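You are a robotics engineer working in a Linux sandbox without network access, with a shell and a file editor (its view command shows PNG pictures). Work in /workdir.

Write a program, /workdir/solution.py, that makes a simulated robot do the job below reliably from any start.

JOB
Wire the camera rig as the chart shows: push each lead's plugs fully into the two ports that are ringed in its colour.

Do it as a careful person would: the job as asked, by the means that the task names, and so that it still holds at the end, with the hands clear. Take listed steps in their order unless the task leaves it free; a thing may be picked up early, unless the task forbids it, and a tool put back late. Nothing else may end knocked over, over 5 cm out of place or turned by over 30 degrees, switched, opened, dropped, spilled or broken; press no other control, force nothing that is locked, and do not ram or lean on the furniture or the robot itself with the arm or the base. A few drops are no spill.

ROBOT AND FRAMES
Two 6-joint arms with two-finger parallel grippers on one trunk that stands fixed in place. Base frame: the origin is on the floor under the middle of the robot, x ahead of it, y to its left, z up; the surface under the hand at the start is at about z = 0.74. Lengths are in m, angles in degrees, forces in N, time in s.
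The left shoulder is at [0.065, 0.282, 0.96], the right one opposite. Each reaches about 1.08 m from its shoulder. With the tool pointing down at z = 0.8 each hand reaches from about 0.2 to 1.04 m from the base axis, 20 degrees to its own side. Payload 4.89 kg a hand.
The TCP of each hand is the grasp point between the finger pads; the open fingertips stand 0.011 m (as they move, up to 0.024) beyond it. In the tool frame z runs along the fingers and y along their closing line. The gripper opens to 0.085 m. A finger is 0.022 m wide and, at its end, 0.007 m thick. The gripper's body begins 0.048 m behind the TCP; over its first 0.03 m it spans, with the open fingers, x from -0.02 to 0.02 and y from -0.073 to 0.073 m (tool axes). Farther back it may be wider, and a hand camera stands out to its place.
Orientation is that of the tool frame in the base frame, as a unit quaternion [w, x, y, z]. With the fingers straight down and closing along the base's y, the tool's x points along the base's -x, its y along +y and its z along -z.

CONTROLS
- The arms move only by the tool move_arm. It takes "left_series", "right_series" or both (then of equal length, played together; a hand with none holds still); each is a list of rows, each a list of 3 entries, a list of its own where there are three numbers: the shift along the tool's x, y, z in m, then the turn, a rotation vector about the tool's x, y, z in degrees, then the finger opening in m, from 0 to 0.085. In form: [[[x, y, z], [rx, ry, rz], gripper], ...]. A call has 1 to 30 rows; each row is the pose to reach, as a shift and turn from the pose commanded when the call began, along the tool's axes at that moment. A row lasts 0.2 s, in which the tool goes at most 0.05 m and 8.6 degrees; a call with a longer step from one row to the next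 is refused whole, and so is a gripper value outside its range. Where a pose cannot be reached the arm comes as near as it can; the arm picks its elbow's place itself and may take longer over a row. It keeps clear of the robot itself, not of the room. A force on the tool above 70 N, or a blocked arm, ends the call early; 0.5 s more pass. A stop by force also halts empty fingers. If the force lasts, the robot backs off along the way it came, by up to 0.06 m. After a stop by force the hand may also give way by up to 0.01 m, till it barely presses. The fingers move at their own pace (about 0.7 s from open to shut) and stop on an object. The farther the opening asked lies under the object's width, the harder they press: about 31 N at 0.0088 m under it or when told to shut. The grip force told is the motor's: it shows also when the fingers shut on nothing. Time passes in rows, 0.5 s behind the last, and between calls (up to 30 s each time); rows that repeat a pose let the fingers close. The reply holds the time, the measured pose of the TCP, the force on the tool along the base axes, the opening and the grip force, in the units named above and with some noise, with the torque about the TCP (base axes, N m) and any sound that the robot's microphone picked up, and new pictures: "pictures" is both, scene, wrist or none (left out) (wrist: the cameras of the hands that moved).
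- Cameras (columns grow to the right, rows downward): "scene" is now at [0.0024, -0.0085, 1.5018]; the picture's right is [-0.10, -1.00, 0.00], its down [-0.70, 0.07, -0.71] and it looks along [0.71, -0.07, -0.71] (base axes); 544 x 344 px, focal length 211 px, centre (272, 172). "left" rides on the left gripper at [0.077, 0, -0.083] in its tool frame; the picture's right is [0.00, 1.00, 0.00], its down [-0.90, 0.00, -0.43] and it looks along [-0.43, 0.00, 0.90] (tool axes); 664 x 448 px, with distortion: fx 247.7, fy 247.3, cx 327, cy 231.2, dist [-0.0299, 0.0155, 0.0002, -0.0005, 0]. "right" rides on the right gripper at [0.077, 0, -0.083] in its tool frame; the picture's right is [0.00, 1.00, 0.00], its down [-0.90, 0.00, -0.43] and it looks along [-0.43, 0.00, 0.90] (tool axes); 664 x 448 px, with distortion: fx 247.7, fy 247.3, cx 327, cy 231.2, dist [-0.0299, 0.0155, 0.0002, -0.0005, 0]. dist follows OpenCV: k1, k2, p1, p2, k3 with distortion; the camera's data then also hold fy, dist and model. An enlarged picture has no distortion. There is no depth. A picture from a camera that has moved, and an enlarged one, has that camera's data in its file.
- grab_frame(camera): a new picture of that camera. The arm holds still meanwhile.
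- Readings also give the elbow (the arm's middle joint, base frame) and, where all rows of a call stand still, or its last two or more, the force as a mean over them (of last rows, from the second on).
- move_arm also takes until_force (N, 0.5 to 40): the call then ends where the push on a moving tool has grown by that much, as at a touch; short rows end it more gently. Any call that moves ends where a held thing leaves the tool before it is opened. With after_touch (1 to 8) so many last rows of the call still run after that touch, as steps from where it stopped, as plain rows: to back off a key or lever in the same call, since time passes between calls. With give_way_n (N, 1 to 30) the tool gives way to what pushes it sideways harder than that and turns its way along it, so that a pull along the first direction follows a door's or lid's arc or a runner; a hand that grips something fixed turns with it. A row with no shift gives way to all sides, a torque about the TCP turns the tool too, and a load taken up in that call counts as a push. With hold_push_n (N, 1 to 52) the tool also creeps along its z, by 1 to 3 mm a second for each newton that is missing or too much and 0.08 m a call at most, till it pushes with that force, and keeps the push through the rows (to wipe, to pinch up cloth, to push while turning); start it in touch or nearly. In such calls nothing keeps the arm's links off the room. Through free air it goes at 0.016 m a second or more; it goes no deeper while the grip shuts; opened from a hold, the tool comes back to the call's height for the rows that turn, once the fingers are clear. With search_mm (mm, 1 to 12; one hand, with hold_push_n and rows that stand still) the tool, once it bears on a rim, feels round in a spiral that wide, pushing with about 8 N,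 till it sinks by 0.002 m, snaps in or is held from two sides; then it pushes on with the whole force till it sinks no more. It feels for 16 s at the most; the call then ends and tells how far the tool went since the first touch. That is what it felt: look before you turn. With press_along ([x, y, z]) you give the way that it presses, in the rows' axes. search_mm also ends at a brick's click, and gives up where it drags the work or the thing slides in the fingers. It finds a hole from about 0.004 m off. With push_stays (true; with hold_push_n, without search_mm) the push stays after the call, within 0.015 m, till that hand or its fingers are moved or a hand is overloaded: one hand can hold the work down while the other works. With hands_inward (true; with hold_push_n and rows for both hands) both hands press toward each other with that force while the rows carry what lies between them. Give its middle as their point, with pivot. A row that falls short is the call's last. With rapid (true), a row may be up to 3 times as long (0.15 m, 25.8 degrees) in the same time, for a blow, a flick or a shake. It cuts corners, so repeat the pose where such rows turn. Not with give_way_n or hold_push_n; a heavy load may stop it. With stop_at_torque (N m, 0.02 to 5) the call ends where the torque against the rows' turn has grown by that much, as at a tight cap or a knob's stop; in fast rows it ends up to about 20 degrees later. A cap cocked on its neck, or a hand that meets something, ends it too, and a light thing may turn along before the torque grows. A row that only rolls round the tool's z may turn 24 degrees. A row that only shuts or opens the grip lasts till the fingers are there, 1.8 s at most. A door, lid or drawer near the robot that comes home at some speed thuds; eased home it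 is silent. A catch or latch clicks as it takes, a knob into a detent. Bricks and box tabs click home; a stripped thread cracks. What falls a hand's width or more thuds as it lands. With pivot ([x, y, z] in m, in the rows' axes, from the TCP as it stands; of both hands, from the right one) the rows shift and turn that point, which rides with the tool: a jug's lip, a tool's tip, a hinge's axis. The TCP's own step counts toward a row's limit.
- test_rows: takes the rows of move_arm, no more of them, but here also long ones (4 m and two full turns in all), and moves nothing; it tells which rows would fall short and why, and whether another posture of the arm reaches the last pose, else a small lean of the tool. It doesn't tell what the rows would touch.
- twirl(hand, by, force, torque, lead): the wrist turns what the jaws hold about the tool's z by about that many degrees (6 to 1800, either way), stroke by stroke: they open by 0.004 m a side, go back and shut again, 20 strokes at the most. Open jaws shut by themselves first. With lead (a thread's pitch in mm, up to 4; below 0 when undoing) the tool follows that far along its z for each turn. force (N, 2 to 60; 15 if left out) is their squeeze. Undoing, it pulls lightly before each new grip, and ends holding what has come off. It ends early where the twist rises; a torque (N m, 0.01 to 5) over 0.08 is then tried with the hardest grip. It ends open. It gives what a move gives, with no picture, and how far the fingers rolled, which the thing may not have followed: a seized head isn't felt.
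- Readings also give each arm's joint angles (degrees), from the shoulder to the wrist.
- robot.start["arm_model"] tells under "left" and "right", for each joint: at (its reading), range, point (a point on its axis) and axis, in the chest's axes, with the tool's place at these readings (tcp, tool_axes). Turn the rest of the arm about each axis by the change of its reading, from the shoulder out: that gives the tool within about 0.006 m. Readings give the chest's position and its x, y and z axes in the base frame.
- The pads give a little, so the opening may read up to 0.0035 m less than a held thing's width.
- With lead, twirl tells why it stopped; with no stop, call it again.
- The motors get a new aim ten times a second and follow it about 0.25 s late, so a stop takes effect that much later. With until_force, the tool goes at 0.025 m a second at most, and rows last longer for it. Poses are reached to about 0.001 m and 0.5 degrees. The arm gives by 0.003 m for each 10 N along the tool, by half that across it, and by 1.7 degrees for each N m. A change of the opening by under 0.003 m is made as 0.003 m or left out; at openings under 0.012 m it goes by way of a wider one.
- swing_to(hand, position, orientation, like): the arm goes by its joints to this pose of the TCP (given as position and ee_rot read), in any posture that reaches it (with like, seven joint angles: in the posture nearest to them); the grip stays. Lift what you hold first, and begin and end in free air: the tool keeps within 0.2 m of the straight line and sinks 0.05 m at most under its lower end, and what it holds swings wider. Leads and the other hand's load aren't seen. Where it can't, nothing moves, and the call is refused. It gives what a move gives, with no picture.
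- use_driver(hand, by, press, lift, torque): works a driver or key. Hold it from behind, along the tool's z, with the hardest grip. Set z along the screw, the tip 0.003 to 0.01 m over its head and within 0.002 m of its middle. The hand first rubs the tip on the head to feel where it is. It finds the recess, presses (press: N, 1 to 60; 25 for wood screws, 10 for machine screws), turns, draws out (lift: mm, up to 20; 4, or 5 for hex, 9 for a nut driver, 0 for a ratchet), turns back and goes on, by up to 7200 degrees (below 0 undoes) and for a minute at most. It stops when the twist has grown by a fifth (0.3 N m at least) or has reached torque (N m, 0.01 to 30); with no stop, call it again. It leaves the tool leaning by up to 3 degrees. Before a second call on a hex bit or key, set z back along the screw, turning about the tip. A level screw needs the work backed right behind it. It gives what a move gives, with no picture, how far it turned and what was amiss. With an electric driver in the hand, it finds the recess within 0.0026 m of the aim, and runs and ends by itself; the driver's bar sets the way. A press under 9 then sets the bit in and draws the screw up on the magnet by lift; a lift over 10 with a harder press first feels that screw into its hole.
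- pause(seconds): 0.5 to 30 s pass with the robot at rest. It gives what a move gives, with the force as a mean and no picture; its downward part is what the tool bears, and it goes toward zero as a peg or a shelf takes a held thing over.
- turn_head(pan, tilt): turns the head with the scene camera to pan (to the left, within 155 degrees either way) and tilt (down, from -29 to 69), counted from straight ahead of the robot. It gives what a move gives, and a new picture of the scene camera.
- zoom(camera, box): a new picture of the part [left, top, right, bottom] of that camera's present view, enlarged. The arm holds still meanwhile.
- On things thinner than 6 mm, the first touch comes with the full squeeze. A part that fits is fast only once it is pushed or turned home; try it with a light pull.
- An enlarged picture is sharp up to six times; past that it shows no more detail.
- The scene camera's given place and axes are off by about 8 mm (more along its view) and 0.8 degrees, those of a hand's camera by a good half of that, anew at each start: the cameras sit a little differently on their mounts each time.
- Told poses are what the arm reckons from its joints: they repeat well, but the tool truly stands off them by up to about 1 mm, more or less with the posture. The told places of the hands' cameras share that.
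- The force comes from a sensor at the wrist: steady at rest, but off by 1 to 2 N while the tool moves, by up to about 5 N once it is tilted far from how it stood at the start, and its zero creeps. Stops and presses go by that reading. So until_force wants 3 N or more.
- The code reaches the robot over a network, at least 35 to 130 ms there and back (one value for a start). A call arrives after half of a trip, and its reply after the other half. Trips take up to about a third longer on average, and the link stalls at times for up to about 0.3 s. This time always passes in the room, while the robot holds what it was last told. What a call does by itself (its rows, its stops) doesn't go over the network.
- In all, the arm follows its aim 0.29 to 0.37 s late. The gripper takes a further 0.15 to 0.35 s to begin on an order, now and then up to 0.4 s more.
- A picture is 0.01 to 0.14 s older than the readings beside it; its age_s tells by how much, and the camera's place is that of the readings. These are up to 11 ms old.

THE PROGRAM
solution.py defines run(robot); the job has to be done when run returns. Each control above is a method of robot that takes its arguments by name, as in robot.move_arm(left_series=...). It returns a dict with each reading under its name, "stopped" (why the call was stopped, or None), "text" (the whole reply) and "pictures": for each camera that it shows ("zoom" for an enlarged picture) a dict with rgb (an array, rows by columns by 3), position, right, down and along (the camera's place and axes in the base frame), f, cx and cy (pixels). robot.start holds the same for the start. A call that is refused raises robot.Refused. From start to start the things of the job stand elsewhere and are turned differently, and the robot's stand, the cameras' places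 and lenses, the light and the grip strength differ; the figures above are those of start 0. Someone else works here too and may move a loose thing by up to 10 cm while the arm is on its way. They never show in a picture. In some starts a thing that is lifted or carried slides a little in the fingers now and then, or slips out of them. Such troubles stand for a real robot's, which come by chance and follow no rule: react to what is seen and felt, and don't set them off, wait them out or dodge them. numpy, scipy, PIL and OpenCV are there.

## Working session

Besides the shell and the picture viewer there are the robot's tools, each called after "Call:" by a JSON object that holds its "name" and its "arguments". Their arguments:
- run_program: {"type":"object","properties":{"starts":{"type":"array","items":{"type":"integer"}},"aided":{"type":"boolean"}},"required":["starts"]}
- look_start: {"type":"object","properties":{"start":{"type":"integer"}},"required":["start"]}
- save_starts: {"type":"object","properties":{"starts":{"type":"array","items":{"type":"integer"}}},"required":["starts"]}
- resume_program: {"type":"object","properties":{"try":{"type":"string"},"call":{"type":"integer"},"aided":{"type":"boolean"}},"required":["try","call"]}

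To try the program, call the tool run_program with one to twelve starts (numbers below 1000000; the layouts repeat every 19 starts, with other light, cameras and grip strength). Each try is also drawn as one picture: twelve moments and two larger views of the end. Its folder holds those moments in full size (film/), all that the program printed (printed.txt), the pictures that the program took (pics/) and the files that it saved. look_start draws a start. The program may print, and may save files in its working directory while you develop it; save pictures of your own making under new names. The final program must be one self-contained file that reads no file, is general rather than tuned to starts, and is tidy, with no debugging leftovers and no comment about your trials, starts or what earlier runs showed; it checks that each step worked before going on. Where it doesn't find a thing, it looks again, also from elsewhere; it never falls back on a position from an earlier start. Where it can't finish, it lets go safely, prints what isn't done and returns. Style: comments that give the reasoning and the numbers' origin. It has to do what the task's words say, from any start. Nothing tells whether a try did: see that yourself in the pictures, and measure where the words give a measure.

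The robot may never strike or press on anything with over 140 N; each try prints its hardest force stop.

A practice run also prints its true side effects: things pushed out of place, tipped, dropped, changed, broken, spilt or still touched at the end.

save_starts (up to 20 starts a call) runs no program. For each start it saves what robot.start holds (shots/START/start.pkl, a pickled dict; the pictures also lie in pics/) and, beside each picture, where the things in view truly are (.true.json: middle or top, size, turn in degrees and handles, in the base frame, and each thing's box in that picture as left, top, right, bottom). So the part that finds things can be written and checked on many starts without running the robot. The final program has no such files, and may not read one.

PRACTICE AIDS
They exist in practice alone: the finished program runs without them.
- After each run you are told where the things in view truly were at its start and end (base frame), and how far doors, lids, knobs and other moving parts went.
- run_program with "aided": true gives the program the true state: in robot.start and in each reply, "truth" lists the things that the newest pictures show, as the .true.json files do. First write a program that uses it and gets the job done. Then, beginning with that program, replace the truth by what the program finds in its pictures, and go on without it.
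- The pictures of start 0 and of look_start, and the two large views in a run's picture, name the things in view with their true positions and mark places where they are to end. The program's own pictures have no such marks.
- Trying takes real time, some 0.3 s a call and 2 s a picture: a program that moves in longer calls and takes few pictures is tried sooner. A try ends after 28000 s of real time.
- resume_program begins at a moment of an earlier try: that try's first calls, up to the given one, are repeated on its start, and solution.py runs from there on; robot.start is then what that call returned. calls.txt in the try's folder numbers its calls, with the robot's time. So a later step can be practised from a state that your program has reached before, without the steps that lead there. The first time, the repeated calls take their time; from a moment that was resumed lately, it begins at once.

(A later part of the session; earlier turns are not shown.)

```bash
cd /workdir && sed -n 420,490p src/d_job.py && cat src/c_motion.py
```

```text
                    hand.held = tool.inverse() @ pose
                    return
            watchpoints.append(watchpoints.pop(0))
        if not rings_seen:
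            self.rig_in_doubt = True
        raise Setback("the plug and its ring could not be made out")

    def aim(self, hand, key, skip):
        """Bring the plug over its port, measure it there, and give the tool's pose for home."""
        hover = watchpoints = None
        for _ in range(5):
            seat = self.seat(hand, hand.plug, key, hand.held)
            if seat is None:
                raise Setback("as the plug is held, the hand cannot bring it to the port")
            wanted = seat.shifted(UP * (hand.plug.tip + self.HOVER))
            if hover and np.all(np.less(hover.gap_to(wanted), (0.006, 8))):
                return seat
            hover = wanted
            hand.go(hover)
            if not watchpoints or hand.clearance(hover, 0.03) < 0.01:
                watchpoints = self.watchpoints(hand, key, hover)
                watchpoints = watchpoints[skip:] + watchpoints[:skip]
            self.sight(hand, key, watchpoints)
        raise Setback("the plug does not stay put in the fingers")

    # ------------------------------------------------------------ pushing home

    def push(self, hand, seat):
        """Push the plug home in steps. True if it is; False if it bears on the rim or jams."""
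        plug, grip = hand.plug, hand.held.place(-UP * GRIP_BACK)

        def steer(drop, force):
            # The arm bends under the push, so the grip is steered back over the hole at each
            # step. What the hole itself pushes it aside (0.3 mm for each N) is not fought.
            off = hand.pose.place(grip) - seat.place(grip) - 0.0003 * force
            axes = seat.R @ hand.pose.R.T @ hand.aim.R
            goal = Pose(hand.aim.place(grip) - [off[0], off[1], drop] - axes @ grip, axes)
            return hand.send([hand.aim.toward(goal, 0.5), goal, goal])

        hand.move([seat.shifted(UP * (plug.tip + 0.004))])
        steer(hand.pose.p[2] - seat.p[2] - plug.tip - 0.0015, np.zeros(3))
        rest, snapped = hand.force, False
        for _ in range(18):
            hand.check_grip()
            force = hand.force - rest
            left = (hand.pose.place(grip) - seat.place(grip))[2]
            note("  push left %.1f" % (left * 1000), "off", ((hand.pose.place(grip) - seat.place(grip))[:2] * 1000).round(2), "F", force.round(1), "turn %.2f" % hand.pose.gap_to(seat)[1], "snap" * snapped)  #DEV
            if left < 0.0015 and snapped:
                return True
            if force[2] > 34 or left < -0.002 or (force[2] > 6 and left > plug.tip - 0.0007):
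                return snapped and left < 0.003
            snapped |= "snap" in steer(0.004, force)["text"]
        return False

    def insert(self, hand, key):
        # The plug is least well seen in the pads' plane, so later tries are set off in that plane,
        # by what the tip's chamfer takes up.
        for tries, aside in enumerate((0, 0, 0.0012, -0.0012)):
            seat = self.aim(hand, key, tries)
            home = self.push(hand, seat.shifted(aside * np.cross(UP, seat.R[:, 1])))
            hand.ease_off()
            if home:
                hand.let_go(hand.gap + 0.012, -0.05 * hand.aim.R[:, 2])
                self.rig.plugged.add(key)
                return
            hand.move([hand.aim.shifted(UP * (hand.plug.tip + 0.012))])
        raise Setback("the plug does not go in")


# ---------------------------------------------------------------- arms and room

class Arm:
    """Reach and bulk of one arm, elbow up and wrist as at the start, from the robot's model."""

    def __init__(self, side, reading):
        model = reading["arm_model"][side]
        points = np.array(model["point"]) + reading["chest position"]
        across, roll = np.array(model["axis"])[[1, 6]]
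        wrist = points[6] + roll * ((points[5] - points[6]) @ roll)
        self.base = points[0]
        self.upper = np.linalg.norm(np.cross(points[3] - points[1], across))
        self.fore = np.linalg.norm(np.cross(points[4] - points[3], across))
        self.offset = (wrist - self.base) @ across
        self.link = np.linalg.norm(wrist - points[5])
        self.hand = np.linalg.norm(np.add(model["tcp"], reading["chest position"]) - wrist)
        # A nearly straight arm follows badly, so the elbow keeps a bend of 18 degrees.
        self.span = abs(self.upper + self.fore * np.exp(1j * np.radians(18)))

    def balls(self, tool, gap):
        """Balls (x, y, z, radius) that fill hand, wrist and forearm; None if out of reach."""
        wrist = tool.p - self.hand * tool.R[:, 2]
        out = wrist - self.base
        azimuth = np.arctan2(out[1], out[0]) - np.arcsin(self.offset / max(np.hypot(*out[:2]), 0.2))
        ahead = np.array([np.cos(azimuth), np.sin(azimuth), 0])
        across = np.array([-ahead[1], ahead[0], 0])
        link = np.cross(tool.R[:, 2], across)
        # The wrist keeps 20 degrees off its dead centre, and the last joint as far off its stop.
        if np.linalg.norm(link) < 0.34 or unit(link) @ tool.R[:, 0] > 0.9:
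            return None
        knuckle = wrist - self.link * unit(link)
        end = knuckle - self.offset * across
        span = np.linalg.norm(end - self.base)
        if not 0.25 < span < self.span:
            return None
        rise = (np.arctan2(end[2] - self.base[2], (end - self.base) @ ahead)
                + np.arccos((self.upper ** 2 + span ** 2 - self.fore ** 2) / (2 * self.upper * span)))
        elbow = self.base + self.upper * (np.cos(rise) * ahead + np.sin(rise) * UP)
        joints = [wrist + 0.02 * unit(link), knuckle, (knuckle + end) / 2, end,
                  *(end + share * (elbow - end) for share in (0.2, 0.4, 0.6))]
        # The gripper, as the task gives it and as the other hand's camera shows it.
        half, tip = gap / 2, PAD_Z - 0.0125 * (gap / FULLY_OPEN) ** 2
        finger = np.array([
            [0.007, half + 0.004, tip - 0.004, 0.004], [-0.007, half + 0.004, tip - 0.004, 0.004],
            [0, half + 0.006, tip - 0.020, 0.011], [0, half + 0.012, tip - 0.045, 0.016],
            [0, half / 2 + 0.030, -0.045, 0.020], [0, 0.052, -0.065, 0.021]])
        gripper = np.r_[finger, finger * [1, -1, 1, 1], [
            [0, 0, -0.075, 0.030], [0, 0, -0.125, 0.042], [0, 0, -0.18, 0.045],
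            [0.08, 0, -0.098, 0.018], [0.05, 0, -0.115, 0.014]]]      # the last two: the camera
        return np.r_[np.c_[tool.place(gripper[:, :3]), gripper[:, 3]],
                     np.c_[joints, np.full(len(joints), 0.052)]]


class Room:
    """What the arms have to keep off: table, rig, standing plugs, chart and walls."""

    def __init__(self, rig):
        self.rig = rig
        self.frame = rig.pose           # chart and table stay where they are if the rig is moved
        self.sides = {}                 # by hand: a point of the table's side edge, and its normal

    def see_side(self, view, side):
        """Find the table's edge on that side, and take it for a wall unless the floor shows there."""
        sign = 1 if side == "left" else -1
        along, out = np.arange(-0.15, 0.12, 0.01), np.arange(0.3, 1.0, 0.004)
        cells = np.stack(np.meshgrid(along, sign * out, [-HUB_HEIGHT], indexing="ij"), -1)[:, :, 0]
        pixels = view.project(self.frame.place(cells))
        mat, light = sample(view.mask("mat"), pixels) > 0.5, sample(view.hsv, pixels)[..., 2]
        mat = cv2.morphologyEx(mat.astype(np.uint8), cv2.MORPH_OPEN, np.ones((1, 5)))
        ends = np.array([(x, out[row > 0][-1]) for x, row in zip(along, mat) if row.any()])
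        if len(ends) >= 8:
            slope, end = theilslopes(ends[:, 1], ends[:, 0])[:2]
            normal = unit(np.array([-np.clip(slope, -0.15, 0.15), sign, 0]))
            beyond = light[(out > end + 0.04) & view.shows(pixels)]
            note("side", side, end, len(beyond), np.median(beyond) / np.median(light[mat > 0]))  #DEV
            # The floor is darker than the mat, and a wall lighter.
            if len(beyond) < 20 or np.median(beyond) > 0.9 * np.median(light[mat > 0]):
                self.sides[side] = self.frame.place([0, sign * end, 0]), self.frame.R @ normal

    def clearance(self, balls, others=None):
        """The least distance of the balls from the room, and from other balls."""
        points = balls[:, :3]
        standing = [self.rig.ports[key] + [[-0.008, -0.009, 0], [0.008, 0.009, BODY + BOOT + 0.005]]
                    for key in self.rig.plugged]
        boxes = np.array([*RIG_BOXES, *standing])
        on_rig = box_distance(self.rig.pose.local(points)[:, None], boxes[:, 0], boxes[:, 1]).min(1)
        level = self.frame.local(points) + HUB_HEIGHT * UP
        upright = level - np.outer(CHART_LEAN * level[:, 2], [1, 0, 0])
        chart = 0.95 * box_distance(upright, [CHART_FOOT, -0.28, -1], [1, 0.28, CHART_HEIGHT])
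        walls = [(point - points) @ normal + 0.01 for point, normal in self.sides.values()]
        least = np.min(np.min([level[:, 2], on_rig, chart, *walls], 0) - balls[:, 3])
        if others is None:
            return least
        apart = np.linalg.norm(points[:, None] - others[:, :3], axis=2) - balls[:, 3:] - others[:, 3]
        return min(least, apart.min() - 0.02)


def spread(path, shift, angle):
    """Poses along a path of straight legs, no more than `shift` and `angle` apart."""
    poses = [path[0]]
    for start, end in zip(path, path[1:]):
        count = max(1, int(np.ceil(np.max(np.divide(start.gap_to(end), (shift, angle))))))
        step = start.step_to(end)
        poses += [start @ Pose.of(step * (n + 1) / count) for n in range(count)]
    return poses


class Hand:
    """One hand: its readings, its camera, and the moves that take it round the room."""

    MARGIN = 0.012      # kept from the room on the way; the aim is cut short by less at corners

    def __init__(self, robot, side):
        self.robot, self.side = robot, side
        self.sign = 1 if side == "left" else -1
        self.arm = Arm(side, robot.start)
        self.read(robot.start)
        self.aim = self.pose                # rows count from the commanded pose, so it is kept
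        self.opening = min(self.gap, FULLY_OPEN)
        self.mount = self.pose.inverse() @ camera_pose(robot.start["pictures"][side])
        self.mount_error = Pose()
        self.plug = self.held = None        # what it holds, and that plug's pose in the tool frame
        self.room = self.other = None

    def read(self, reply):
        w, x, y, z = reply[self.side + "_ee_rot"]
        self.pose = Pose(reply[self.side + "_position"], Rotation.from_quat([x, y, z, w]).as_matrix())
        self.force = np.array(reply[self.side + "_wrist_force"])
        self.gap = reply[self.side + "_finger_gap"]

    def send(self, poses, opening=None, **options):
        """One call with these poses as its rows."""
        self.opening = self.opening if opening is None else float(opening)
        steps = [self.aim.step_to(pose) for pose in poses]
        rows = [[step[:3].tolist(), np.degrees(step[3:]).tolist(), self.opening] for step in steps]
        try:
            reply = self.robot.move_arm(**{self.side + "_series": rows}, **options)
        except self.robot.Refused as refusal:
            raise Setback(f"a move was refused: {refusal}") from None
        self.read(reply)
        self.other.read(reply)
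        self.cut_short = bool(reply["stopped"]) or "out of reach" in reply["text"]
        self.aim = self.pose if self.cut_short else poses[-1]
        told(self, reply, poses)  #DEV
        return reply

    def follow(self, path, opening=None, speed=0.23, **options):
        """Go along the path with an even start and stop. True if the move ran to its end."""
        ticks = 4                           # a row is made of up to this many fine steps
        fine = spread([self.aim, *path], speed * 0.2 / ticks, min(8.2, speed * 100) / ticks)
        ramp = [1, 2, 3] if speed < 0.1 else [2]
        while len(fine) > 1:
            count = min(len(fine) - 1, ticks * 20)
            sizes = []
            while sum(sizes) < count:
                ends = [ramp[n] for n in (len(sizes),) if n < len(ramp)]
                left = count - sum(sizes)
                ends += [size for n, size in enumerate(ramp) if left <= sum(ramp[:n + 1])]
                sizes.append(min(left, ticks, *ends))
            rows = [fine[n] for n in np.cumsum(sizes)]
            self.send(rows + rows[-1:] * (count == len(fine) - 1), opening, **options)
            if self.cut_short:
                return False
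            fine = fine[count:]
        return True

    def room_for(self, tool, gap):
        """How far the bare arm would keep off the room in that pose; -1 if it is out of reach."""
        balls = self.arm.balls(tool, gap)
        return -1 if balls is None else self.room.clearance(balls)

    def clearance(self, tool, gap):
        """The same with what the hand holds, and off the other arm too."""
        balls = self.arm.balls(tool, gap)
        if balls is None:
            return -1
        if self.plug:
            along = np.outer([self.plug.tip - 0.003, -0.006, -0.014, -0.022, -0.033], UP)
            load = np.c_[(tool @ self.held).place(along), [0.004, 0.008, 0.008, 0.008, 0.004]]
            balls = np.r_[balls, load]
        return self.room.clearance(balls, self.other.arm.balls(self.other.pose, self.other.gap))

    def routes(self, goal):
        """Ways to the goal: straight, then ever higher, then round by the robot's side."""
        start = self.aim
        yield [goal]
        for back, rises in ((0, (0, 0.015, 0.03, 0.05, 0.08, 0.12)), (0.08, (0.03, 0.1)), (0.2, (0.1,))):
            for rise, share in itertools.product(rises, (0.35, 0)):
                level = max(start.p[2], goal.p[2]) + rise
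                first, last = start.toward(goal, share), start.toward(goal, 0.7 if back else 1)
                yield [pose.shifted([-back, 0, level - pose.p[2]]) for pose in (first, last)] + [goal]

    def route(self, goal, gap):
        """The first route that keeps the margin, or as much of it as its ends do."""
        at_start, at_goal = self.clearance(self.aim, gap), self.clearance(goal, gap)
        if at_goal < 0:
            return None

        def clear(pose, gain):
            allowed = min(at_end - 0.001 + gain * np.linalg.norm(pose.p - end.p)
                          for at_end, end in ((at_start, self.aim), (at_goal, goal)))
            return self.clearance(pose, gap) >= min(self.MARGIN, allowed)

        return next((path for gain in (0.2, 0) for path in self.routes(goal)
                     if all(clear(pose, gain) for pose in spread([self.aim, *path], 0.015, 5))), None)

    def move(self, path, opening=None):
        """Follow the path, and check that the hand still has its plug. True if it got there.

        With a plug it goes slowly, so that the cord does not fling the lead's other plug.
        """
        arrived = self.follow(path, opening, 0.09 if self.plug else 0.23)
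        self.check_grip()
        return arrived

    def check_grip(self):
        if self.plug and self.gap < self.plug.thickness - 0.003:
            self.plug = None
            raise Setback("the plug slipped from the fingers")

    def go(self, goal, opening=None):
        """Go to the goal by a clear route; the other hand makes way if it has to."""
        for first in (True, False):
            path = self.route(goal, max(self.gap, self.opening, opening or 0))
            if path and self.move(path, opening):
                return
            if not (first and not self.other.plug and self.other.park()):
                raise Setback("the hand was stopped on its way" if path else "the hand has no clear way")

    def lower(self, goal):
        """Go down to the goal, or to a touch; gives how far above the goal the hand stands.

        What the arm now stands off its aim sideways is taken out on the way.
        """
        miss = (self.pose.p - self.aim.p) * [1, 1, 0]
        self.follow([goal.shifted(-miss)], speed=0.05, until_force=4)
        return self.pose.p[2] - goal.p[2]

    def ease_off(self):
        """Take the push off, by aiming for where the hand stands."""
        self.send([self.aim.toward(self.pose, 0.5), self.pose, self.pose])

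    def let_go(self, opening, away):
        """Open the fingers where they are, then move away by that shift."""
        self.send([self.aim], opening)
        self.plug = None
        self.follow([self.aim.shifted(away)])

    def home(self):
        """A pose high up and to the hand's own side, from which its camera sees the table."""
        return Pose([0.47, self.room.frame.p[1] + self.sign * 0.24, 1.03], tool_axes(0, 10))

    def park(self):
        """Go home if the hand is not there and the way is clear. True if it went."""
        path = self.aim.gap_to(self.home())[0] > 0.01 and self.route(self.home(), FULLY_OPEN)
        return bool(path) and self.follow(path, FULLY_OPEN)

    def viewpoint(self, target, yaw, lean, distance):
        """The tool pose from which the camera sees the target 8 degrees off its picture's middle,
        on the side away from the fingers."""
        axes = tool_axes(yaw, lean)
        sight = axes @ self.mount.R @ turn([1, 0, 0], 8)[:, 2]
        return Pose(target - distance * sight - axes @ self.mount.p, axes)

    def look(self, points=None):
        """An enlarged picture that takes in the points; without points, the whole picture."""
        picture = self.robot.start["pictures"][self.side]
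        camera = self.pose @ self.mount @ self.mount_error
        return enlarge(self.robot, self.side, picture, camera, points, self.mount_error)


def enlarge(robot, name, picture, camera, points, mount_error=Pose()):
    """Zoom in on the points, with a camera that stands at `camera` and has the picture's lens."""
    size = np.array(picture["rgb"].shape[1::-1])
    low, high = np.zeros(2), size
    if points is not None:
        seen = camera.local(points)
        uv = seen[:, :2] / np.maximum(seen[:, 2:], 0.01) * picture["f"] + [picture["cx"], picture["cy"]]
        half = size / 2 * np.clip(np.max(np.ptp(uv, axis=0) / size), 1 / 6, 1)   # sharp up to 6 times
        middle = np.clip((uv.min(0) + uv.max(0)) / 2, half, size - half)
        low, high = middle - half, middle + half
    reply = robot.zoom(camera=name, box=[int(round(v)) for v in (*low, *high)])
    keep(name, reply, mount_error)  #DEV
    return View(reply["pictures"]["zoom"], name, mount_error)
```

```bash
cd /workdir && cat dev/sum.py dev/hooks.py dev/m3.py build.py dev/off.py; ls runs | tail -15
```

```text
import sys,glob,re
# compact log: drop pushes and registers, keep the unusual
for d in sys.argv[1:]:
  for f in sorted(glob.glob('/workdir/runs/%s*/log.txt'%d)):
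    print('==',f.split('/')[-2]); block=[]
    for l in open(f):
        l=l.rstrip(); block.append(l)
        if re.search('DONE|SETBACK|MISSING',l):
            odd='SETBACK' in l or sum(' sight ' in b for b in block)>1 or any(re.search('spot|rake',b) for b in block)
            if odd:
                for i,b in enumerate(block):
                    if 'register' in b or 'heard: snap' in b or 'ready grasp' in b and 'lying2' in ''.join(block[i+1:i+2]): continue
                    if 'push left' in b and ('push left' in block[i+1] or 'snap' in b+block[i+1]): continue
                    print(b[:170])
            elif 'MISSING' in l: print(l)
            block=[]
    for b in block: print(b[:170])
import pickle, time, base64, zlib, traceback
REPLIES = []
LOG = open("log.txt", "w") if __name__ != "replay" else None
def note(*a):
    line = "%6.1f #%d " % (CLOCK[0], BASE[0] + len(REPLIES)) + " ".join(str(x) for x in a)
    if LOG: LOG.write(line + "\n"); LOG.flush()
    else: print(line)
CLOCK = [0.0]; BASE = [0]
def told(hand, reply, poses):
    CLOCK[0] = reply["clock"]
    extra = [l for l in reply["text"].split("\n") if not l.startswith(("left_", "right_", "chest", "head", "clock", "left joints allow", "right joints allow"))]
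    if reply["stopped"] or extra: note("   call", hand.side, len(poses), (reply["stopped"] or "")[:70], [e[:90] for e in extra if not e.startswith("stopped in")], "F", hand.force, "gap", hand.gap)
def keep(*a): pass
def describe(job, pose):
    m = pose.place(-UP * BODY / 2); l = job.rig.pose.local(m)
    return "mid %s rig %s tail %.0f pitch %.0f roll %.0f" % (m.round(4), (l[:2] * 1000).round(), heading(-pose.R[:, 2]), np.degrees(np.arcsin(pose.R[2, 2])), np.degrees(np.arcsin(abs(pose.R[2, 1]))))
class Recorder:
    def __init__(s, robot):
        s._r = robot; s.start = robot.start; s.Refused = robot.Refused
    def __getattr__(s, name):
        f = getattr(s._r, name)
        def call(**kw):
            r = f(**kw)
            REPLIES.append((name, kw, {**r, "pictures": {c: {k: v for k, v in p.items() if k != "rgb"} for c, p in r.get("pictures", {}).items()}}))
            return r
        return call
def state_of(job):
    return dict(rig=vars(job.rig).copy(), frame=job.room.frame, sides=dict(job.room.sides),
                hands={h.side: dict(aim=h.aim, opening=h.opening, mount_error=h.mount_error) for h in job.hands})
def plain(o):
    if isinstance(o, Pose): return ("POSE", o.p, o.R)
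    if isinstance(o, dict): return {k: plain(v) for k, v in o.items()}
    if isinstance(o, set): return set(o)
    return o
def unplain(o):
    if isinstance(o, tuple) and len(o) == 3 and isinstance(o[0], str) and o[0] == "POSE": return Pose(o[1], o[2])
    if isinstance(o, dict): return {k: unplain(v) for k, v in o.items()}
    return o
STATES = {}
def snapshot(job): STATES[BASE[0] + len(REPLIES)] = plain(state_of(job))
def restore(robot, blob):
    d = pickle.loads(zlib.decompress(base64.b64decode(blob))); st = unplain(d["state"])
    now = robot.start; start = d["start"]
    for p in start["pictures"].values(): p["rgb"] = np.zeros(p["rgb"], np.uint8)
    robot.start = start
    job = Job(robot); rig = Rig.__new__(Rig); vars(rig).update(st["rig"]); job.set_rig(rig)
    job.room.frame = st["frame"]; job.room.sides = st["sides"]
    for h in job.hands: vars(h).update(st["hands"][h.side]); h.read(d["reading"])
    BASE[0] = d["call"]
    return job
def dump(robot):
    if LOG:
        start = {**robot.start, "pictures": {c: {**p, "rgb": p["rgb"].shape} for c, p in robot.start["pictures"].items()}}
        pickle.dump(dict(start=start, replies=REPLIES, states=STATES, base=BASE[0]), open("replies.pkl", "wb"))
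def run(robot):
    robot=Recorder(robot)
    try:
        job=restore(robot,BLOB) if "BLOB" in globals() else Job(robot)
        undone=job.work(); job.withdraw(); note("MISSING",undone); print(undone or "ALL HOME"); snapshot(job)
    except Exception: note(traceback.format_exc()); print("CRASH")
    dump(robot)
"""python3 build.py final | python3 build.py dev/main.py [run call]"""
import sys,glob,pickle,zlib,base64,re
src=''.join(open(f).read() for f in sorted(glob.glob('/workdir/src/[a-e]_*.py')))
if sys.argv[1]=='final':
    src=''.join(l for l in src.splitlines(True) if not l.rstrip().endswith('#DEV'))
else:
    src+='\n'+open('/workdir/dev/hooks.py').read()
    if len(sys.argv)>2:
        d=pickle.load(open(glob.glob('/workdir/runs/%03d_*/replies.pkl'%int(sys.argv[2]))[0],'rb')); n=int(sys.argv[3])
        reading=[r for name,kw,r in d['replies'][:n-d.get('base',0)] if 'left_position' in r][-1]
        src+='BLOB=%r\n'%base64.b64encode(zlib.compress(pickle.dumps(dict(start=d['start'],state=d['states'][n],reading=reading,call=n))))
    src+=open(sys.argv[1]).read()
open('/workdir/solution.py','w').write(src); compile(src,'solution.py','exec')
"""offline helpers: job=load(run,call); view(job,run,num,side)"""
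import sys,pickle,time,glob,os,json,zlib,base64
__name__="replay"
src=''.join(open(f).read() for f in sorted(glob.glob('/workdir/src/[a-e]_*.py')))+open('/workdir/dev/hooks.py').read()
exec(compile(src,'src','exec'))
np.set_printoptions(precision=4,suppress=True,linewidth=200)
from PIL import Image
class Fake:
    start=None; Refused=Exception
def rundir(n): return glob.glob("/workdir/runs/%03d_*"%n)[0] if isinstance(n,int) else "/workdir/runs/%03d_start%d"%n
def load(run,n=None):
    d=pickle.load(open(rundir(run)+'/replies.pkl','rb')); n=max(k for k in d['states'] if n is None or k<=n)
    reading=[r for name,kw,r in d['replies'][:n-d.get('base',0)] if 'left_position' in r][-1]
    return restore(Fake(),base64.b64encode(zlib.compress(pickle.dumps(dict(start=d['start'],state=d['states'][n],reading=reading,call=n)))))
def pic(f):
    d=json.load(open(f+'.json')); d['rgb']=np.array(Image.open(f+'.png').convert('RGB')); return d
def view(job,run,num,side):
    return View(pic(rundir(run)+'/pics/%03d_zoom'%num),side,job.hands[side=='right'].mount_error)
def zooms(run):
    """call number -> (picture number, camera)"""
    d=pickle.load(open(rundir(run)+'/replies.pkl','rb')); fs=sorted(int(os.path.basename(f).split('_')[0]) for f in glob.glob(rundir(run)+'/pics/*_zoom.png'))
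    cs=[(i+1+d.get('base',0),kw['camera']) for i,(name,kw,r) in enumerate(d['replies']) if name=='zoom']
    return {c:(f,cam) for (c,cam),f in zip(cs,fs[-len(cs):])}
def at(job,run,call):
    f,cam=zooms(run)[call]; return view(job,run,f,cam)
def showclutter(cl,table,pts=None,k=4):
    im=cv2.applyColorMap(np.clip((cl.tops-table)/0.02*255,0,255).astype(np.uint8),cv2.COLORMAP_VIRIDIS); im=cv2.resize(im,None,fx=k,fy=k,interpolation=0)
    if pts is not None:
        for p in pts:
            if p[2]<table+0.012: cv2.circle(im,tuple((((p[:2]-cl.corner)/0.001+.5)*k)[::-1].astype(int)),1,(0,0,255),-1)
    return im
def draw(plug,views,pose,out,size=400,reach=.032):
    k=len(views)-len(plug.last[0])
    for v,(pts,seen,n),g in zip(views,[([],[],[])]*k+plug.last[0],[[]]*k+plug.last[1]):
        im=(v.rgb*255).astype(np.uint8).copy(); im=cv2.resize(im,None,fx=3,fy=3)
        for part in plug.parts:
            cv2.polylines(im,[cv2.convexHull((v.project(pose.place(part))*3+1).round().astype(np.int32))],True,(255,255,255),1)
        for s,ok in zip(seen,g): cv2.circle(im,tuple((s*3+1).round().astype(int)),2,(0,0,0) if ok else (255,0,0),-1)
        c=v.project(pose.place(-UP*.010))*3; r=int(v.pixels_per_m(pose.p)*reach*3)
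        out.append(cv2.resize(cv2.getRectSubPix(im,(2*r,2*r),tuple(c.astype(float))),(size,size),interpolation=cv2.INTER_AREA))
def sheet(out,cols,f='/workdir/dev/m1.png'):
    while len(out)%cols: out.append(out[0]*0)
    cv2.imwrite(f,np.vstack([np.hstack(out[i:i+cols]) for i in range(0,len(out),cols)])[...,::-1])
def reading(run,call):
    d=pickle.load(open(rundir(run)+'/replies.pkl','rb'))
    return [r for name,kw,r in d['replies'][:call-d.get('base',0)] if 'left_position' in r][-1]
def resight(job,R,call,side,colour,out,flat=True,tilt=45,sides=None):
    h=job.hands[side=='right']; plug=job.plugs[colour]; h.read(reading(R,call))
    views=[at(job,R,call)]+[at(job,R,c) for c in (sides or [call-1])]; job.rig.register(views)
    tool=views[0].told@h.mount.inverse()
    held=Grasp(plug,plug.frame(np.zeros(3),np.array([-1.,0,0]),np.array([0,1.,0]) if flat else UP),tilt,0.02).held
    pose,share=plug.fit_held(views,Fingers(side,tool,h.gap),held); hd=tool.inverse()@pose
    print(call,'share %.2f'%share,'tip in tool',(hd.place(UP*plug.tip)*1000).round(2),'angle %.1f'%np.degrees(np.arctan2(hd.R[2,2],hd.R[0,2])),'spare %.1f'%(spare(hd)*1000))
    draw(plug,views,pose,out); return pose,views
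008_start0
009_start0
010_start0
011_start0
011_start11
011_start2
011_start5
012_start1
012_start2
012_start3
012_start4
012_start6
012_start7
012_start8
012_start9
```

```bash
cd /workdir && python3 dev/sum.py 012_start1 | head -70; echo; python3 dev/sum.py 012_start8 | head -90
```

```text
== 012_start1
 229.5 #169 lying green right mid [ 0.7246 -0.3776  0.7547] rig [  67. -337.] tail 44 pitch 0 roll 87 share 0.99
 229.5 #169 any grasp (0, 14, np.float64(0.0)) least depth 0.00
 232.1 #171 lying2 green mid [ 0.7268 -0.3777  0.7502] rig [  69. -337.] tail 44 pitch -1 roll 89 share 0.89
 232.1 #171 any grasp (0, 14, np.float64(0.0)) least depth 0.00
 232.1 #171 spot mid [ 0.7184 -0.38    0.7498] rig [  61. -340.] tail 71 pitch -0 roll 0
 235.9 #173    call right 5 stopped in row 5 (right hand): the force on the tool changed by as muc [] F [0.6 0.4 1.6] gap 0.0192
 235.9 #173 descent short 0.1 miss [0.1 0.2 0.1] z 4.8 [0.6 0.4 1.6]
 243.9 #178    call right 6 stopped in row 6 (right hand): the force on the tool changed by as muc [] F [0.8 0.  1.3] gap 0.012
 243.9 #178 put down short 4.9
 249.4 #183 lying green right mid [ 0.7205 -0.3781  0.7546] rig [  63. -338.] tail 48 pitch -0 roll 87 share 1.00
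 249.4 #183 any grasp (0, 14, np.float64(0.0)) least depth 0.00
 252.3 #185 lying2 green mid [ 0.7223 -0.3787  0.7504] rig [  65. -338.] tail 48 pitch -1 roll 88 share 0.90
 252.3 #185 any grasp (0, 14, np.float64(0.0)) least depth 0.00
 252.3 #185 spot mid [ 0.7184 -0.38    0.7498] rig [  61. -340.] tail 71 pitch -0 roll 0
 256.0 #187    call right 5 stopped in row 5 (right hand): the force on the tool changed by as muc [] F [0.  0.4 1.1] gap 0.0192
 256.0 #187 descent short -0.0 miss [ 0.2 -0.6 -0. ] z 5.0 [0.  0.4 1.1]
 263.8 #192    call right 6 stopped in row 6 (right hand): the force on the tool changed by as muc [] F [-0.2  0.2  1.8] gap 0.012
 263.8 #192 put down short 4.7
 270.4 #197 lying green right mid [ 0.7199 -0.3769  0.7551] rig [  62. -336.] tail 47 pitch -0 roll 87 share 1.00
 270.4 #197 any grasp (0, 14, np.float64(0.0)) least depth 0.00
 273.2 #199 lying2 green mid [ 0.7218 -0.3773  0.7507] rig [  64. -337.] tail 47 pitch -1 roll 88 share 0.90
 273.2 #199 any grasp (0, 14, np.float64(0.0)) least depth 0.00
 273.2 #199 spot mid [ 0.7184 -0.38    0.7498] rig [  61. -340.] tail 71 pitch -0 roll 0
 277.0 #201    call right 5 stopped in row 5 (right hand): the force on the tool changed by as muc [] F [0.3 0.  1.3] gap 0.0188
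 277.0 #201 descent short -0.3 miss [ 0.4 -0.  -0.3] z 5.0 [0.3 0.  1.3]
 284.8 #206    call right 6 stopped in row 6 (right hand): the force on the tool changed by as muc [] F [-0.2  0.3  1.4] gap 0.012
 284.8 #206 put down short 4.9
 290.3 #211 lying green right mid [ 0.7198 -0.3769  0.7547] rig [  62. -336.] tail 48 pitch 0 roll 87 share 0.99
 290.3 #211 any grasp (0, 14, np.float64(0.0)) least depth 0.00
 293.2 #213 lying2 green mid [ 0.722  -0.3774  0.7502] rig [  64. -337.] tail 48 pitch -1 roll 89 share 0.92
 293.2 #213 any grasp (0, 14, np.float64(0.0)) least depth 0.00
 293.2 #213 spot mid [ 0.7184 -0.38    0.7498] rig [  61. -340.] tail 71 pitch -0 roll 0
 297.0 #215    call right 5 stopped in row 5 (right hand): the force on the tool changed by as muc [] F [-0.8  0.6  1.3] gap 0.0192
 297.0 #215 descent short 0.3 miss [ 0.1 -0.1  0.3] z 5.0 [-0.8  0.6  1.3]
 305.0 #220    call right 6 stopped in row 6 (right hand): the force on the tool changed by as muc [] F [-0.4  0.   1.8] gap 0.012
 305.0 #220 put down short 4.5
 307.7 #222 SETBACK the hub's green plug the plug does not come to lie so that it can be taken
 310.6 #225 lying green right mid [ 0.7212 -0.3772  0.7539] rig [  63. -337.] tail 48 pitch -0 roll 87 share 1.00
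 310.6 #225 any grasp (0, 14, np.float64(0.0)) least depth 0.00
 313.4 #227 lying2 green mid [ 0.7225 -0.3772  0.7501] rig [  65. -337.] tail 48 pitch -1 roll 89 share 0.93
 313.4 #227 any grasp (0, 14, np.float64(0.0)) least depth 0.00
 313.4 #227 spot mid [ 0.7184 -0.38    0.7498] rig [  61. -340.] tail 71 pitch -0 roll 0
 317.2 #229    call right 5 stopped in row 5 (right hand): the force on the tool changed by as muc [] F [-0.8  0.2  0.9] gap 0.0188
 317.2 #229 descent short 0.4 miss [0.  0.  0.4] z 5.1 [-0.8  0.2  0.9]
 325.1 #234    call right 6 stopped in row 6 (right hand): the force on the tool changed by as muc [] F [ 1.  -0.2  0.8] gap 0.012
 325.1 #234 put down short 4.5
 330.6 #239 lying green right mid [ 0.7194 -0.3788  0.7548] rig [  62. -338.] tail 48 pitch -0 roll 86 share 1.00
 330.6 #239 any grasp (0, 14, np.float64(0.0)) least depth 0.00
 333.5 #241 lying2 green mid [ 0.7215 -0.3791  0.7504] rig [  64. -339.] tail 48 pitch -1 roll 89 share 0.91
 333.5 #241 any grasp (0, 14, np.float64(0.0)) least depth 0.00
 333.5 #241 spot mid [ 0.7184 -0.38    0.7498] rig [  61. -340.] tail 71 pitch -0 roll 0
 337.3 #243    call right 5 stopped in row 5 (right hand): the force on the tool changed by as muc [] F [0.6 0.2 1.1] gap 0.0192
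 337.3 #243 descent short -0.0 miss [-0.1 -0.2 -0. ] z 5.0 [0.6 0.2 1.1]
 345.1 #248    call right 6 stopped in row 6 (right hand): the force on the tool changed by as muc [] F [0.3 0.3 1.8] gap 0.012
 345.1 #248 put down short 4.8
 351.3 #253 lying green right mid [ 0.7205 -0.3774  0.7541] rig [  63. -337.] tail 47 pitch -0 roll 87 share 0.99
 351.3 #253 any grasp (0, 14, np.float64(0.0)) least depth 0.00
 354.1 #255 lying2 green mid [ 0.7219 -0.3775  0.7505] rig [  64. -337.] tail 47 pitch -1 roll 89 share 0.93
 354.1 #255 any grasp (0, 14, np.float64(0.0)) least depth 0.00
 354.1 #255 spot mid [ 0.7184 -0.38    0.7498] rig [  61. -340.] tail 71 pitch -0 roll 0
 357.9 #257    call right 5 stopped in row 5 (right hand): the force on the tool changed by as muc [] F [-0.8  0.9  1. ] gap 0.0188
 357.9 #257 descent short 0.0 miss [-0.1  0.2  0. ] z 5.0 [-0.8  0.9  1. ]
 365.6 #262    call right 6 stopped in row 6 (right hand): the force on the tool changed by as muc [] F [-0.2  0.   0.7] gap 0.012
 365.6 #262 put down short 4.9
 371.3 #267 lying green right mid [ 0.7197 -0.3803  0.7546] rig [  62. -340.] tail 47 pitch -0 roll 87 share 1.00
 371.3 #267 any grasp (0, 14, np.float64(0.0)) least depth 0.00
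 374.2 #269 lying2 green mid [ 0.7214 -0.3807  0.7506] rig [  64. -340.] tail 47 pitch -1 roll 88 share 0.92
 374.2 #269 any grasp (0, 14, np.float64(0.0)) least depth 0.00
 374.2 #269 spot mid [ 0.7184 -0.38    0.7498] rig [  61. -340.] tail 71 pitch -0 roll 0

== 012_start8
 250.8 #171 lying green right mid [ 0.8417 -0.2807  0.7519] rig [  54. -343.] tail 48 pitch -1 roll 87 share 0.97
 250.8 #171 any grasp (0, 14, np.float64(0.0)) least depth 0.00
 253.9 #173 lying2 green mid [ 0.8424 -0.2804  0.7502] rig [  55. -343.] tail 48 pitch -1 roll 89 share 0.89
 253.9 #173 any grasp (0, 14, np.float64(0.0)) least depth 0.00
 253.9 #173 spot mid [ 0.848  -0.2777  0.7492] rig [  61. -340.] tail 73 pitch -0 roll 0
 258.1 #175    call right 5 stopped in row 5 (right hand): the force on the tool changed by as muc [] F [-1.  -0.1  2.3] gap 0.0192
 258.1 #175 descent short -0.0 miss [ 0.5  0.4 -0. ] z 5.4 [-1.  -0.1  2.3]
 266.4 #180    call right 6 stopped in row 6 (right hand): the force on the tool changed by as muc [] F [-0.6 -0.2  2.3] gap 0.012
 266.4 #180 put down short 5.0
 273.0 #185 lying green right mid [ 0.8487 -0.2746  0.7535] rig [  62. -337.] tail 50 pitch -0 roll 86 share 1.00
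 273.0 #185 any grasp (0, 14, np.float64(0.0)) least depth 0.00
 276.1 #187 lying2 green mid [ 0.8506 -0.2746  0.7495] rig [  63. -337.] tail 50 pitch -0 roll 88 share 0.90
 276.1 #187 any grasp (0, 14, np.float64(0.0)) least depth 0.00
 276.1 #187 spot mid [ 0.848  -0.2777  0.7492] rig [  61. -340.] tail 73 pitch -0 roll 0
 280.1 #189    call right 5 stopped in row 5 (right hand): the force on the tool changed by as muc [] F [0.5 0.5 1.5] gap 0.0196
 280.1 #189 descent short 0.6 miss [-0.4 -0.5  0.6] z 5.3 [0.5 0.5 1.5]
 288.1 #194    call right 6 stopped in row 6 (right hand): the force on the tool changed by as muc [] F [-0.2 -0.4  1.7] gap 0.012
 288.1 #194 put down short 4.3
 294.0 #199 lying green right mid [ 0.8493 -0.275   0.7523] rig [  62. -338.] tail 52 pitch -1 roll 87 share 0.97
 294.0 #199 any grasp (0, 14, np.float64(0.0)) least depth 0.00
 297.0 #201 lying2 green mid [ 0.8501 -0.2749  0.7501] rig [  63. -337.] tail 52 pitch -1 roll 88 share 0.89
 297.0 #201 any grasp (0, 14, np.float64(0.0)) least depth 0.00
 297.0 #201 spot mid [ 0.848  -0.2777  0.7492] rig [  61. -340.] tail 73 pitch -0 roll 0
 301.1 #203    call right 5 stopped in row 5 (right hand): the force on the tool changed by as muc [] F [0.4 0.4 2.2] gap 0.0196
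 301.1 #203 descent short 0.1 miss [0.4 0.5 0.1] z 5.4 [0.4 0.4 2.2]
 309.2 #208    call right 6 stopped in row 6 (right hand): the force on the tool changed by as muc [] F [-0.1  0.2  1.8] gap 0.012
 309.2 #208 put down short 4.9
 315.5 #213 lying green right mid [ 0.8506 -0.2741  0.7532] rig [  63. -337.] tail 51 pitch -0 roll 86 share 0.97
 315.5 #213 any grasp (0, 14, np.float64(0.0)) least depth 0.00
 318.7 #215 lying2 green mid [ 0.852  -0.2741  0.7498] rig [  65. -337.] tail 51 pitch -1 roll 88 share 0.91
 318.7 #215 any grasp (0, 14, np.float64(0.0)) least depth 0.00
 318.7 #215 spot mid [ 0.848  -0.2777  0.7492] rig [  61. -340.] tail 73 pitch -0 roll 0
 322.7 #217    call right 5 stopped in row 5 (right hand): the force on the tool changed by as muc [] F [-0.1  0.3  2. ] gap 0.0192
 322.7 #217 descent short 0.2 miss [0.2 0.2 0.2] z 5.2 [-0.1  0.3  2. ]
 331.0 #222    call right 6 stopped in row 6 (right hand): the force on the tool changed by as muc [] F [0.  0.5 2.6] gap 0.012
 331.0 #222 put down short 4.7
 334.6 #224 SETBACK the hub's green plug the plug does not come to lie so that it can be taken
 337.6 #227 lying green right mid [ 0.8495 -0.2747  0.7515] rig [  62. -337.] tail 52 pitch -1 roll 87 share 0.96
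 337.6 #227 any grasp (0, 14, np.float64(0.0)) least depth 0.00
 340.7 #229 lying2 green mid [ 0.8495 -0.2743  0.7503] rig [  62. -337.] tail 51 pitch -1 roll 89 share 0.89
 340.7 #229 any grasp (0, 14, np.float64(0.0)) least depth 0.00
 340.7 #229 spot mid [ 0.848  -0.2777  0.7492] rig [  61. -340.] tail 73 pitch -0 roll 0
 344.8 #231    call right 5 stopped in row 5 (right hand): the force on the tool changed by as muc [] F [-0.3 -0.3  1.9] gap 0.0192
 344.8 #231 descent short -0.1 miss [ 0.4  0.4 -0.1] z 5.5 [-0.3 -0.3  1.9]
 352.9 #236    call right 6 stopped in row 6 (right hand): the force on the tool changed by as muc [] F [ 0.4 -0.1  2.4] gap 0.012
 352.9 #236 put down short 5.2
 358.7 #241 lying green right mid [ 0.8484 -0.2745  0.7538] rig [  61. -337.] tail 52 pitch -0 roll 86 share 1.00
 358.7 #241 any grasp (0, 14, np.float64(0.0)) least depth 0.00
 361.8 #243 lying2 green mid [ 0.8499 -0.2747  0.7502] rig [  63. -337.] tail 52 pitch -1 roll 88 share 0.91
 361.8 #243 any grasp (0, 14, np.float64(0.0)) least depth 0.00
 361.8 #243 spot mid [ 0.848  -0.2777  0.7492] rig [  61. -340.] tail 73 pitch -0 roll 0
 366.0 #245    call right 5 stopped in row 5 (right hand): the force on the tool changed by as muc [] F [0.4 0.2 2.1] gap 0.0192
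 366.0 #245 descent short -0.0 miss [ 0.3  0.  -0. ] z 5.4 [0.4 0.2 2.1]
 374.2 #250    call right 6 stopped in row 6 (right hand): the force on the tool changed by as muc [] F [-0.5  0.8  2.4] gap 0.012
 374.2 #250 put down short 5.0
 380.1 #255 lying green right mid [ 0.8486 -0.2737  0.7533] rig [  61. -336.] tail 51 pitch -0 roll 86 share 1.00
 380.1 #255 any grasp (0, 14, np.float64(0.0)) least depth 0.00
 383.2 #257 lying2 green mid [ 0.8501 -0.2736  0.7496] rig [  63. -336.] tail 51 pitch -1 roll 88 share 0.91
 383.2 #257 any grasp (0, 14, np.float64(0.0)) least depth 0.00
 383.2 #257 spot mid [ 0.848  -0.2777  0.7492] rig [  61. -340.] tail 73 pitch -0 roll 0
 387.3 #259    call right 5 stopped in row 5 (right hand): the force on the tool changed by as muc [] F [-0.6  0.1  2. ] gap 0.0192
 387.3 #259 descent short 0.6 miss [-0.  -0.3  0.6] z 5.4 [-0.6  0.1  2. ]
 395.5 #264    call right 6 stopped in row 6 (right hand): the force on the tool changed by as muc [] F [0.2 0.6 1.8] gap 0.012
 395.5 #264 put down short 4.4
 401.3 #269 lying green right mid [ 0.8467 -0.2755  0.7547] rig [  60. -338.] tail 51 pitch 1 roll 86 share 1.00
 401.3 #269 any grasp (0, 14, np.float64(0.0)) least depth 0.00
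 404.4 #271 lying2 green mid [ 0.8489 -0.2758  0.7498] rig [  62. -338.] tail 52 pitch -0 roll 88 share 0.90
 404.4 #271 any grasp (0, 14, np.float64(0.0)) least depth 0.00
 404.4 #271 spot mid [ 0.848  -0.2777  0.7492] rig [  61. -340.] tail 73 pitch -0 roll 0
 408.5 #273    call right 5 stopped in row 5 (right hand): the force on the tool changed by as muc [] F [-0.1  0.1  2.5] gap 0.0192
 408.5 #273 descent short 0.4 miss [ 0.1 -0.   0.4] z 5.5 [-0.1  0.1  2.5]
 416.5 #278    call right 6 stopped in row 6 (right hand): the force on the tool changed by as muc [] F [0.5 0.6 2.3] gap 0.012
 416.5 #278 put down short 4.7
 419.9 #280 SETBACK the hub's green plug the plug does not come to lie so that it can be taken
 422.9 #283 lying green right mid [ 0.8493 -0.2749  0.752 ] rig [  62. -337.] tail 51 pitch -1 roll 86 share 0.99
 422.9 #283 any grasp (0, 14, np.float64(0.0)) least depth 0.00
 426.1 #285 lying2 green mid [ 0.8504 -0.2744  0.7498] rig [  63. -337.] tail 51 pitch -1 roll 88 share 0.89
 426.1 #285 any grasp (0, 14, np.float64(0.0)) least depth 0.00
 426.1 #285 spot mid [ 0.848  -0.2777  0.7492] rig [  61. -340.] tail 73 pitch -0 roll 0
 430.4 #287    call right 5 stopped in row 5 (right hand): the force on the tool changed by as muc [] F [-0.5  0.9  1.2] gap 0.0196
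 430.4 #287 descent short 0.3 miss [0.7 0.3 0.3] z 5.3 [-0.5  0.9  1.2]
 438.7 #292    call right 6 stopped in row 6 (right hand): the force on the tool changed by as muc [] F [ 1.1 -0.1  2. ] gap 0.012
 438.7 #292 put down short 4.7
 444.6 #297 lying green right mid [ 0.8491 -0.2755  0.754 ] rig [  62. -338.] tail 51 pitch 0 roll 86 share 1.00
 444.6 #297 any grasp (0, 14, np.float64(0.0)) least depth 0.00
 447.6 #299 lying2 green mid [ 0.8509 -0.2755  0.7498] rig [  64. -338.] tail 51 pitch -1 roll 88 share 0.90
 447.6 #299 any grasp (0, 14, np.float64(0.0)) least depth 0.00
 447.6 #299 spot mid [ 0.848  -0.2777  0.7492] rig [  61. -340.] tail 73 pitch -0 roll 0
 452.4 #301    call right 5 stopped in row 5 (right hand): the force on the tool changed by as muc [] F [-0.6  0.   1.8] gap 0.02Traceback (most recent call last):
  File "/workdir/dev/sum.py", line 14, in <module>
    print(b[:170])
    ~~~~~^^^^^^^^^
BrokenPipeError: [Errno 32] Broken pipe
Traceback (most recent call last):
  File "/workdir/dev/sum.py", line 14, in <module>
    print(b[:170])
    ~~~~~^^^^^^^^^
BrokenPipeError: [Errno 32] Broken pipe
```

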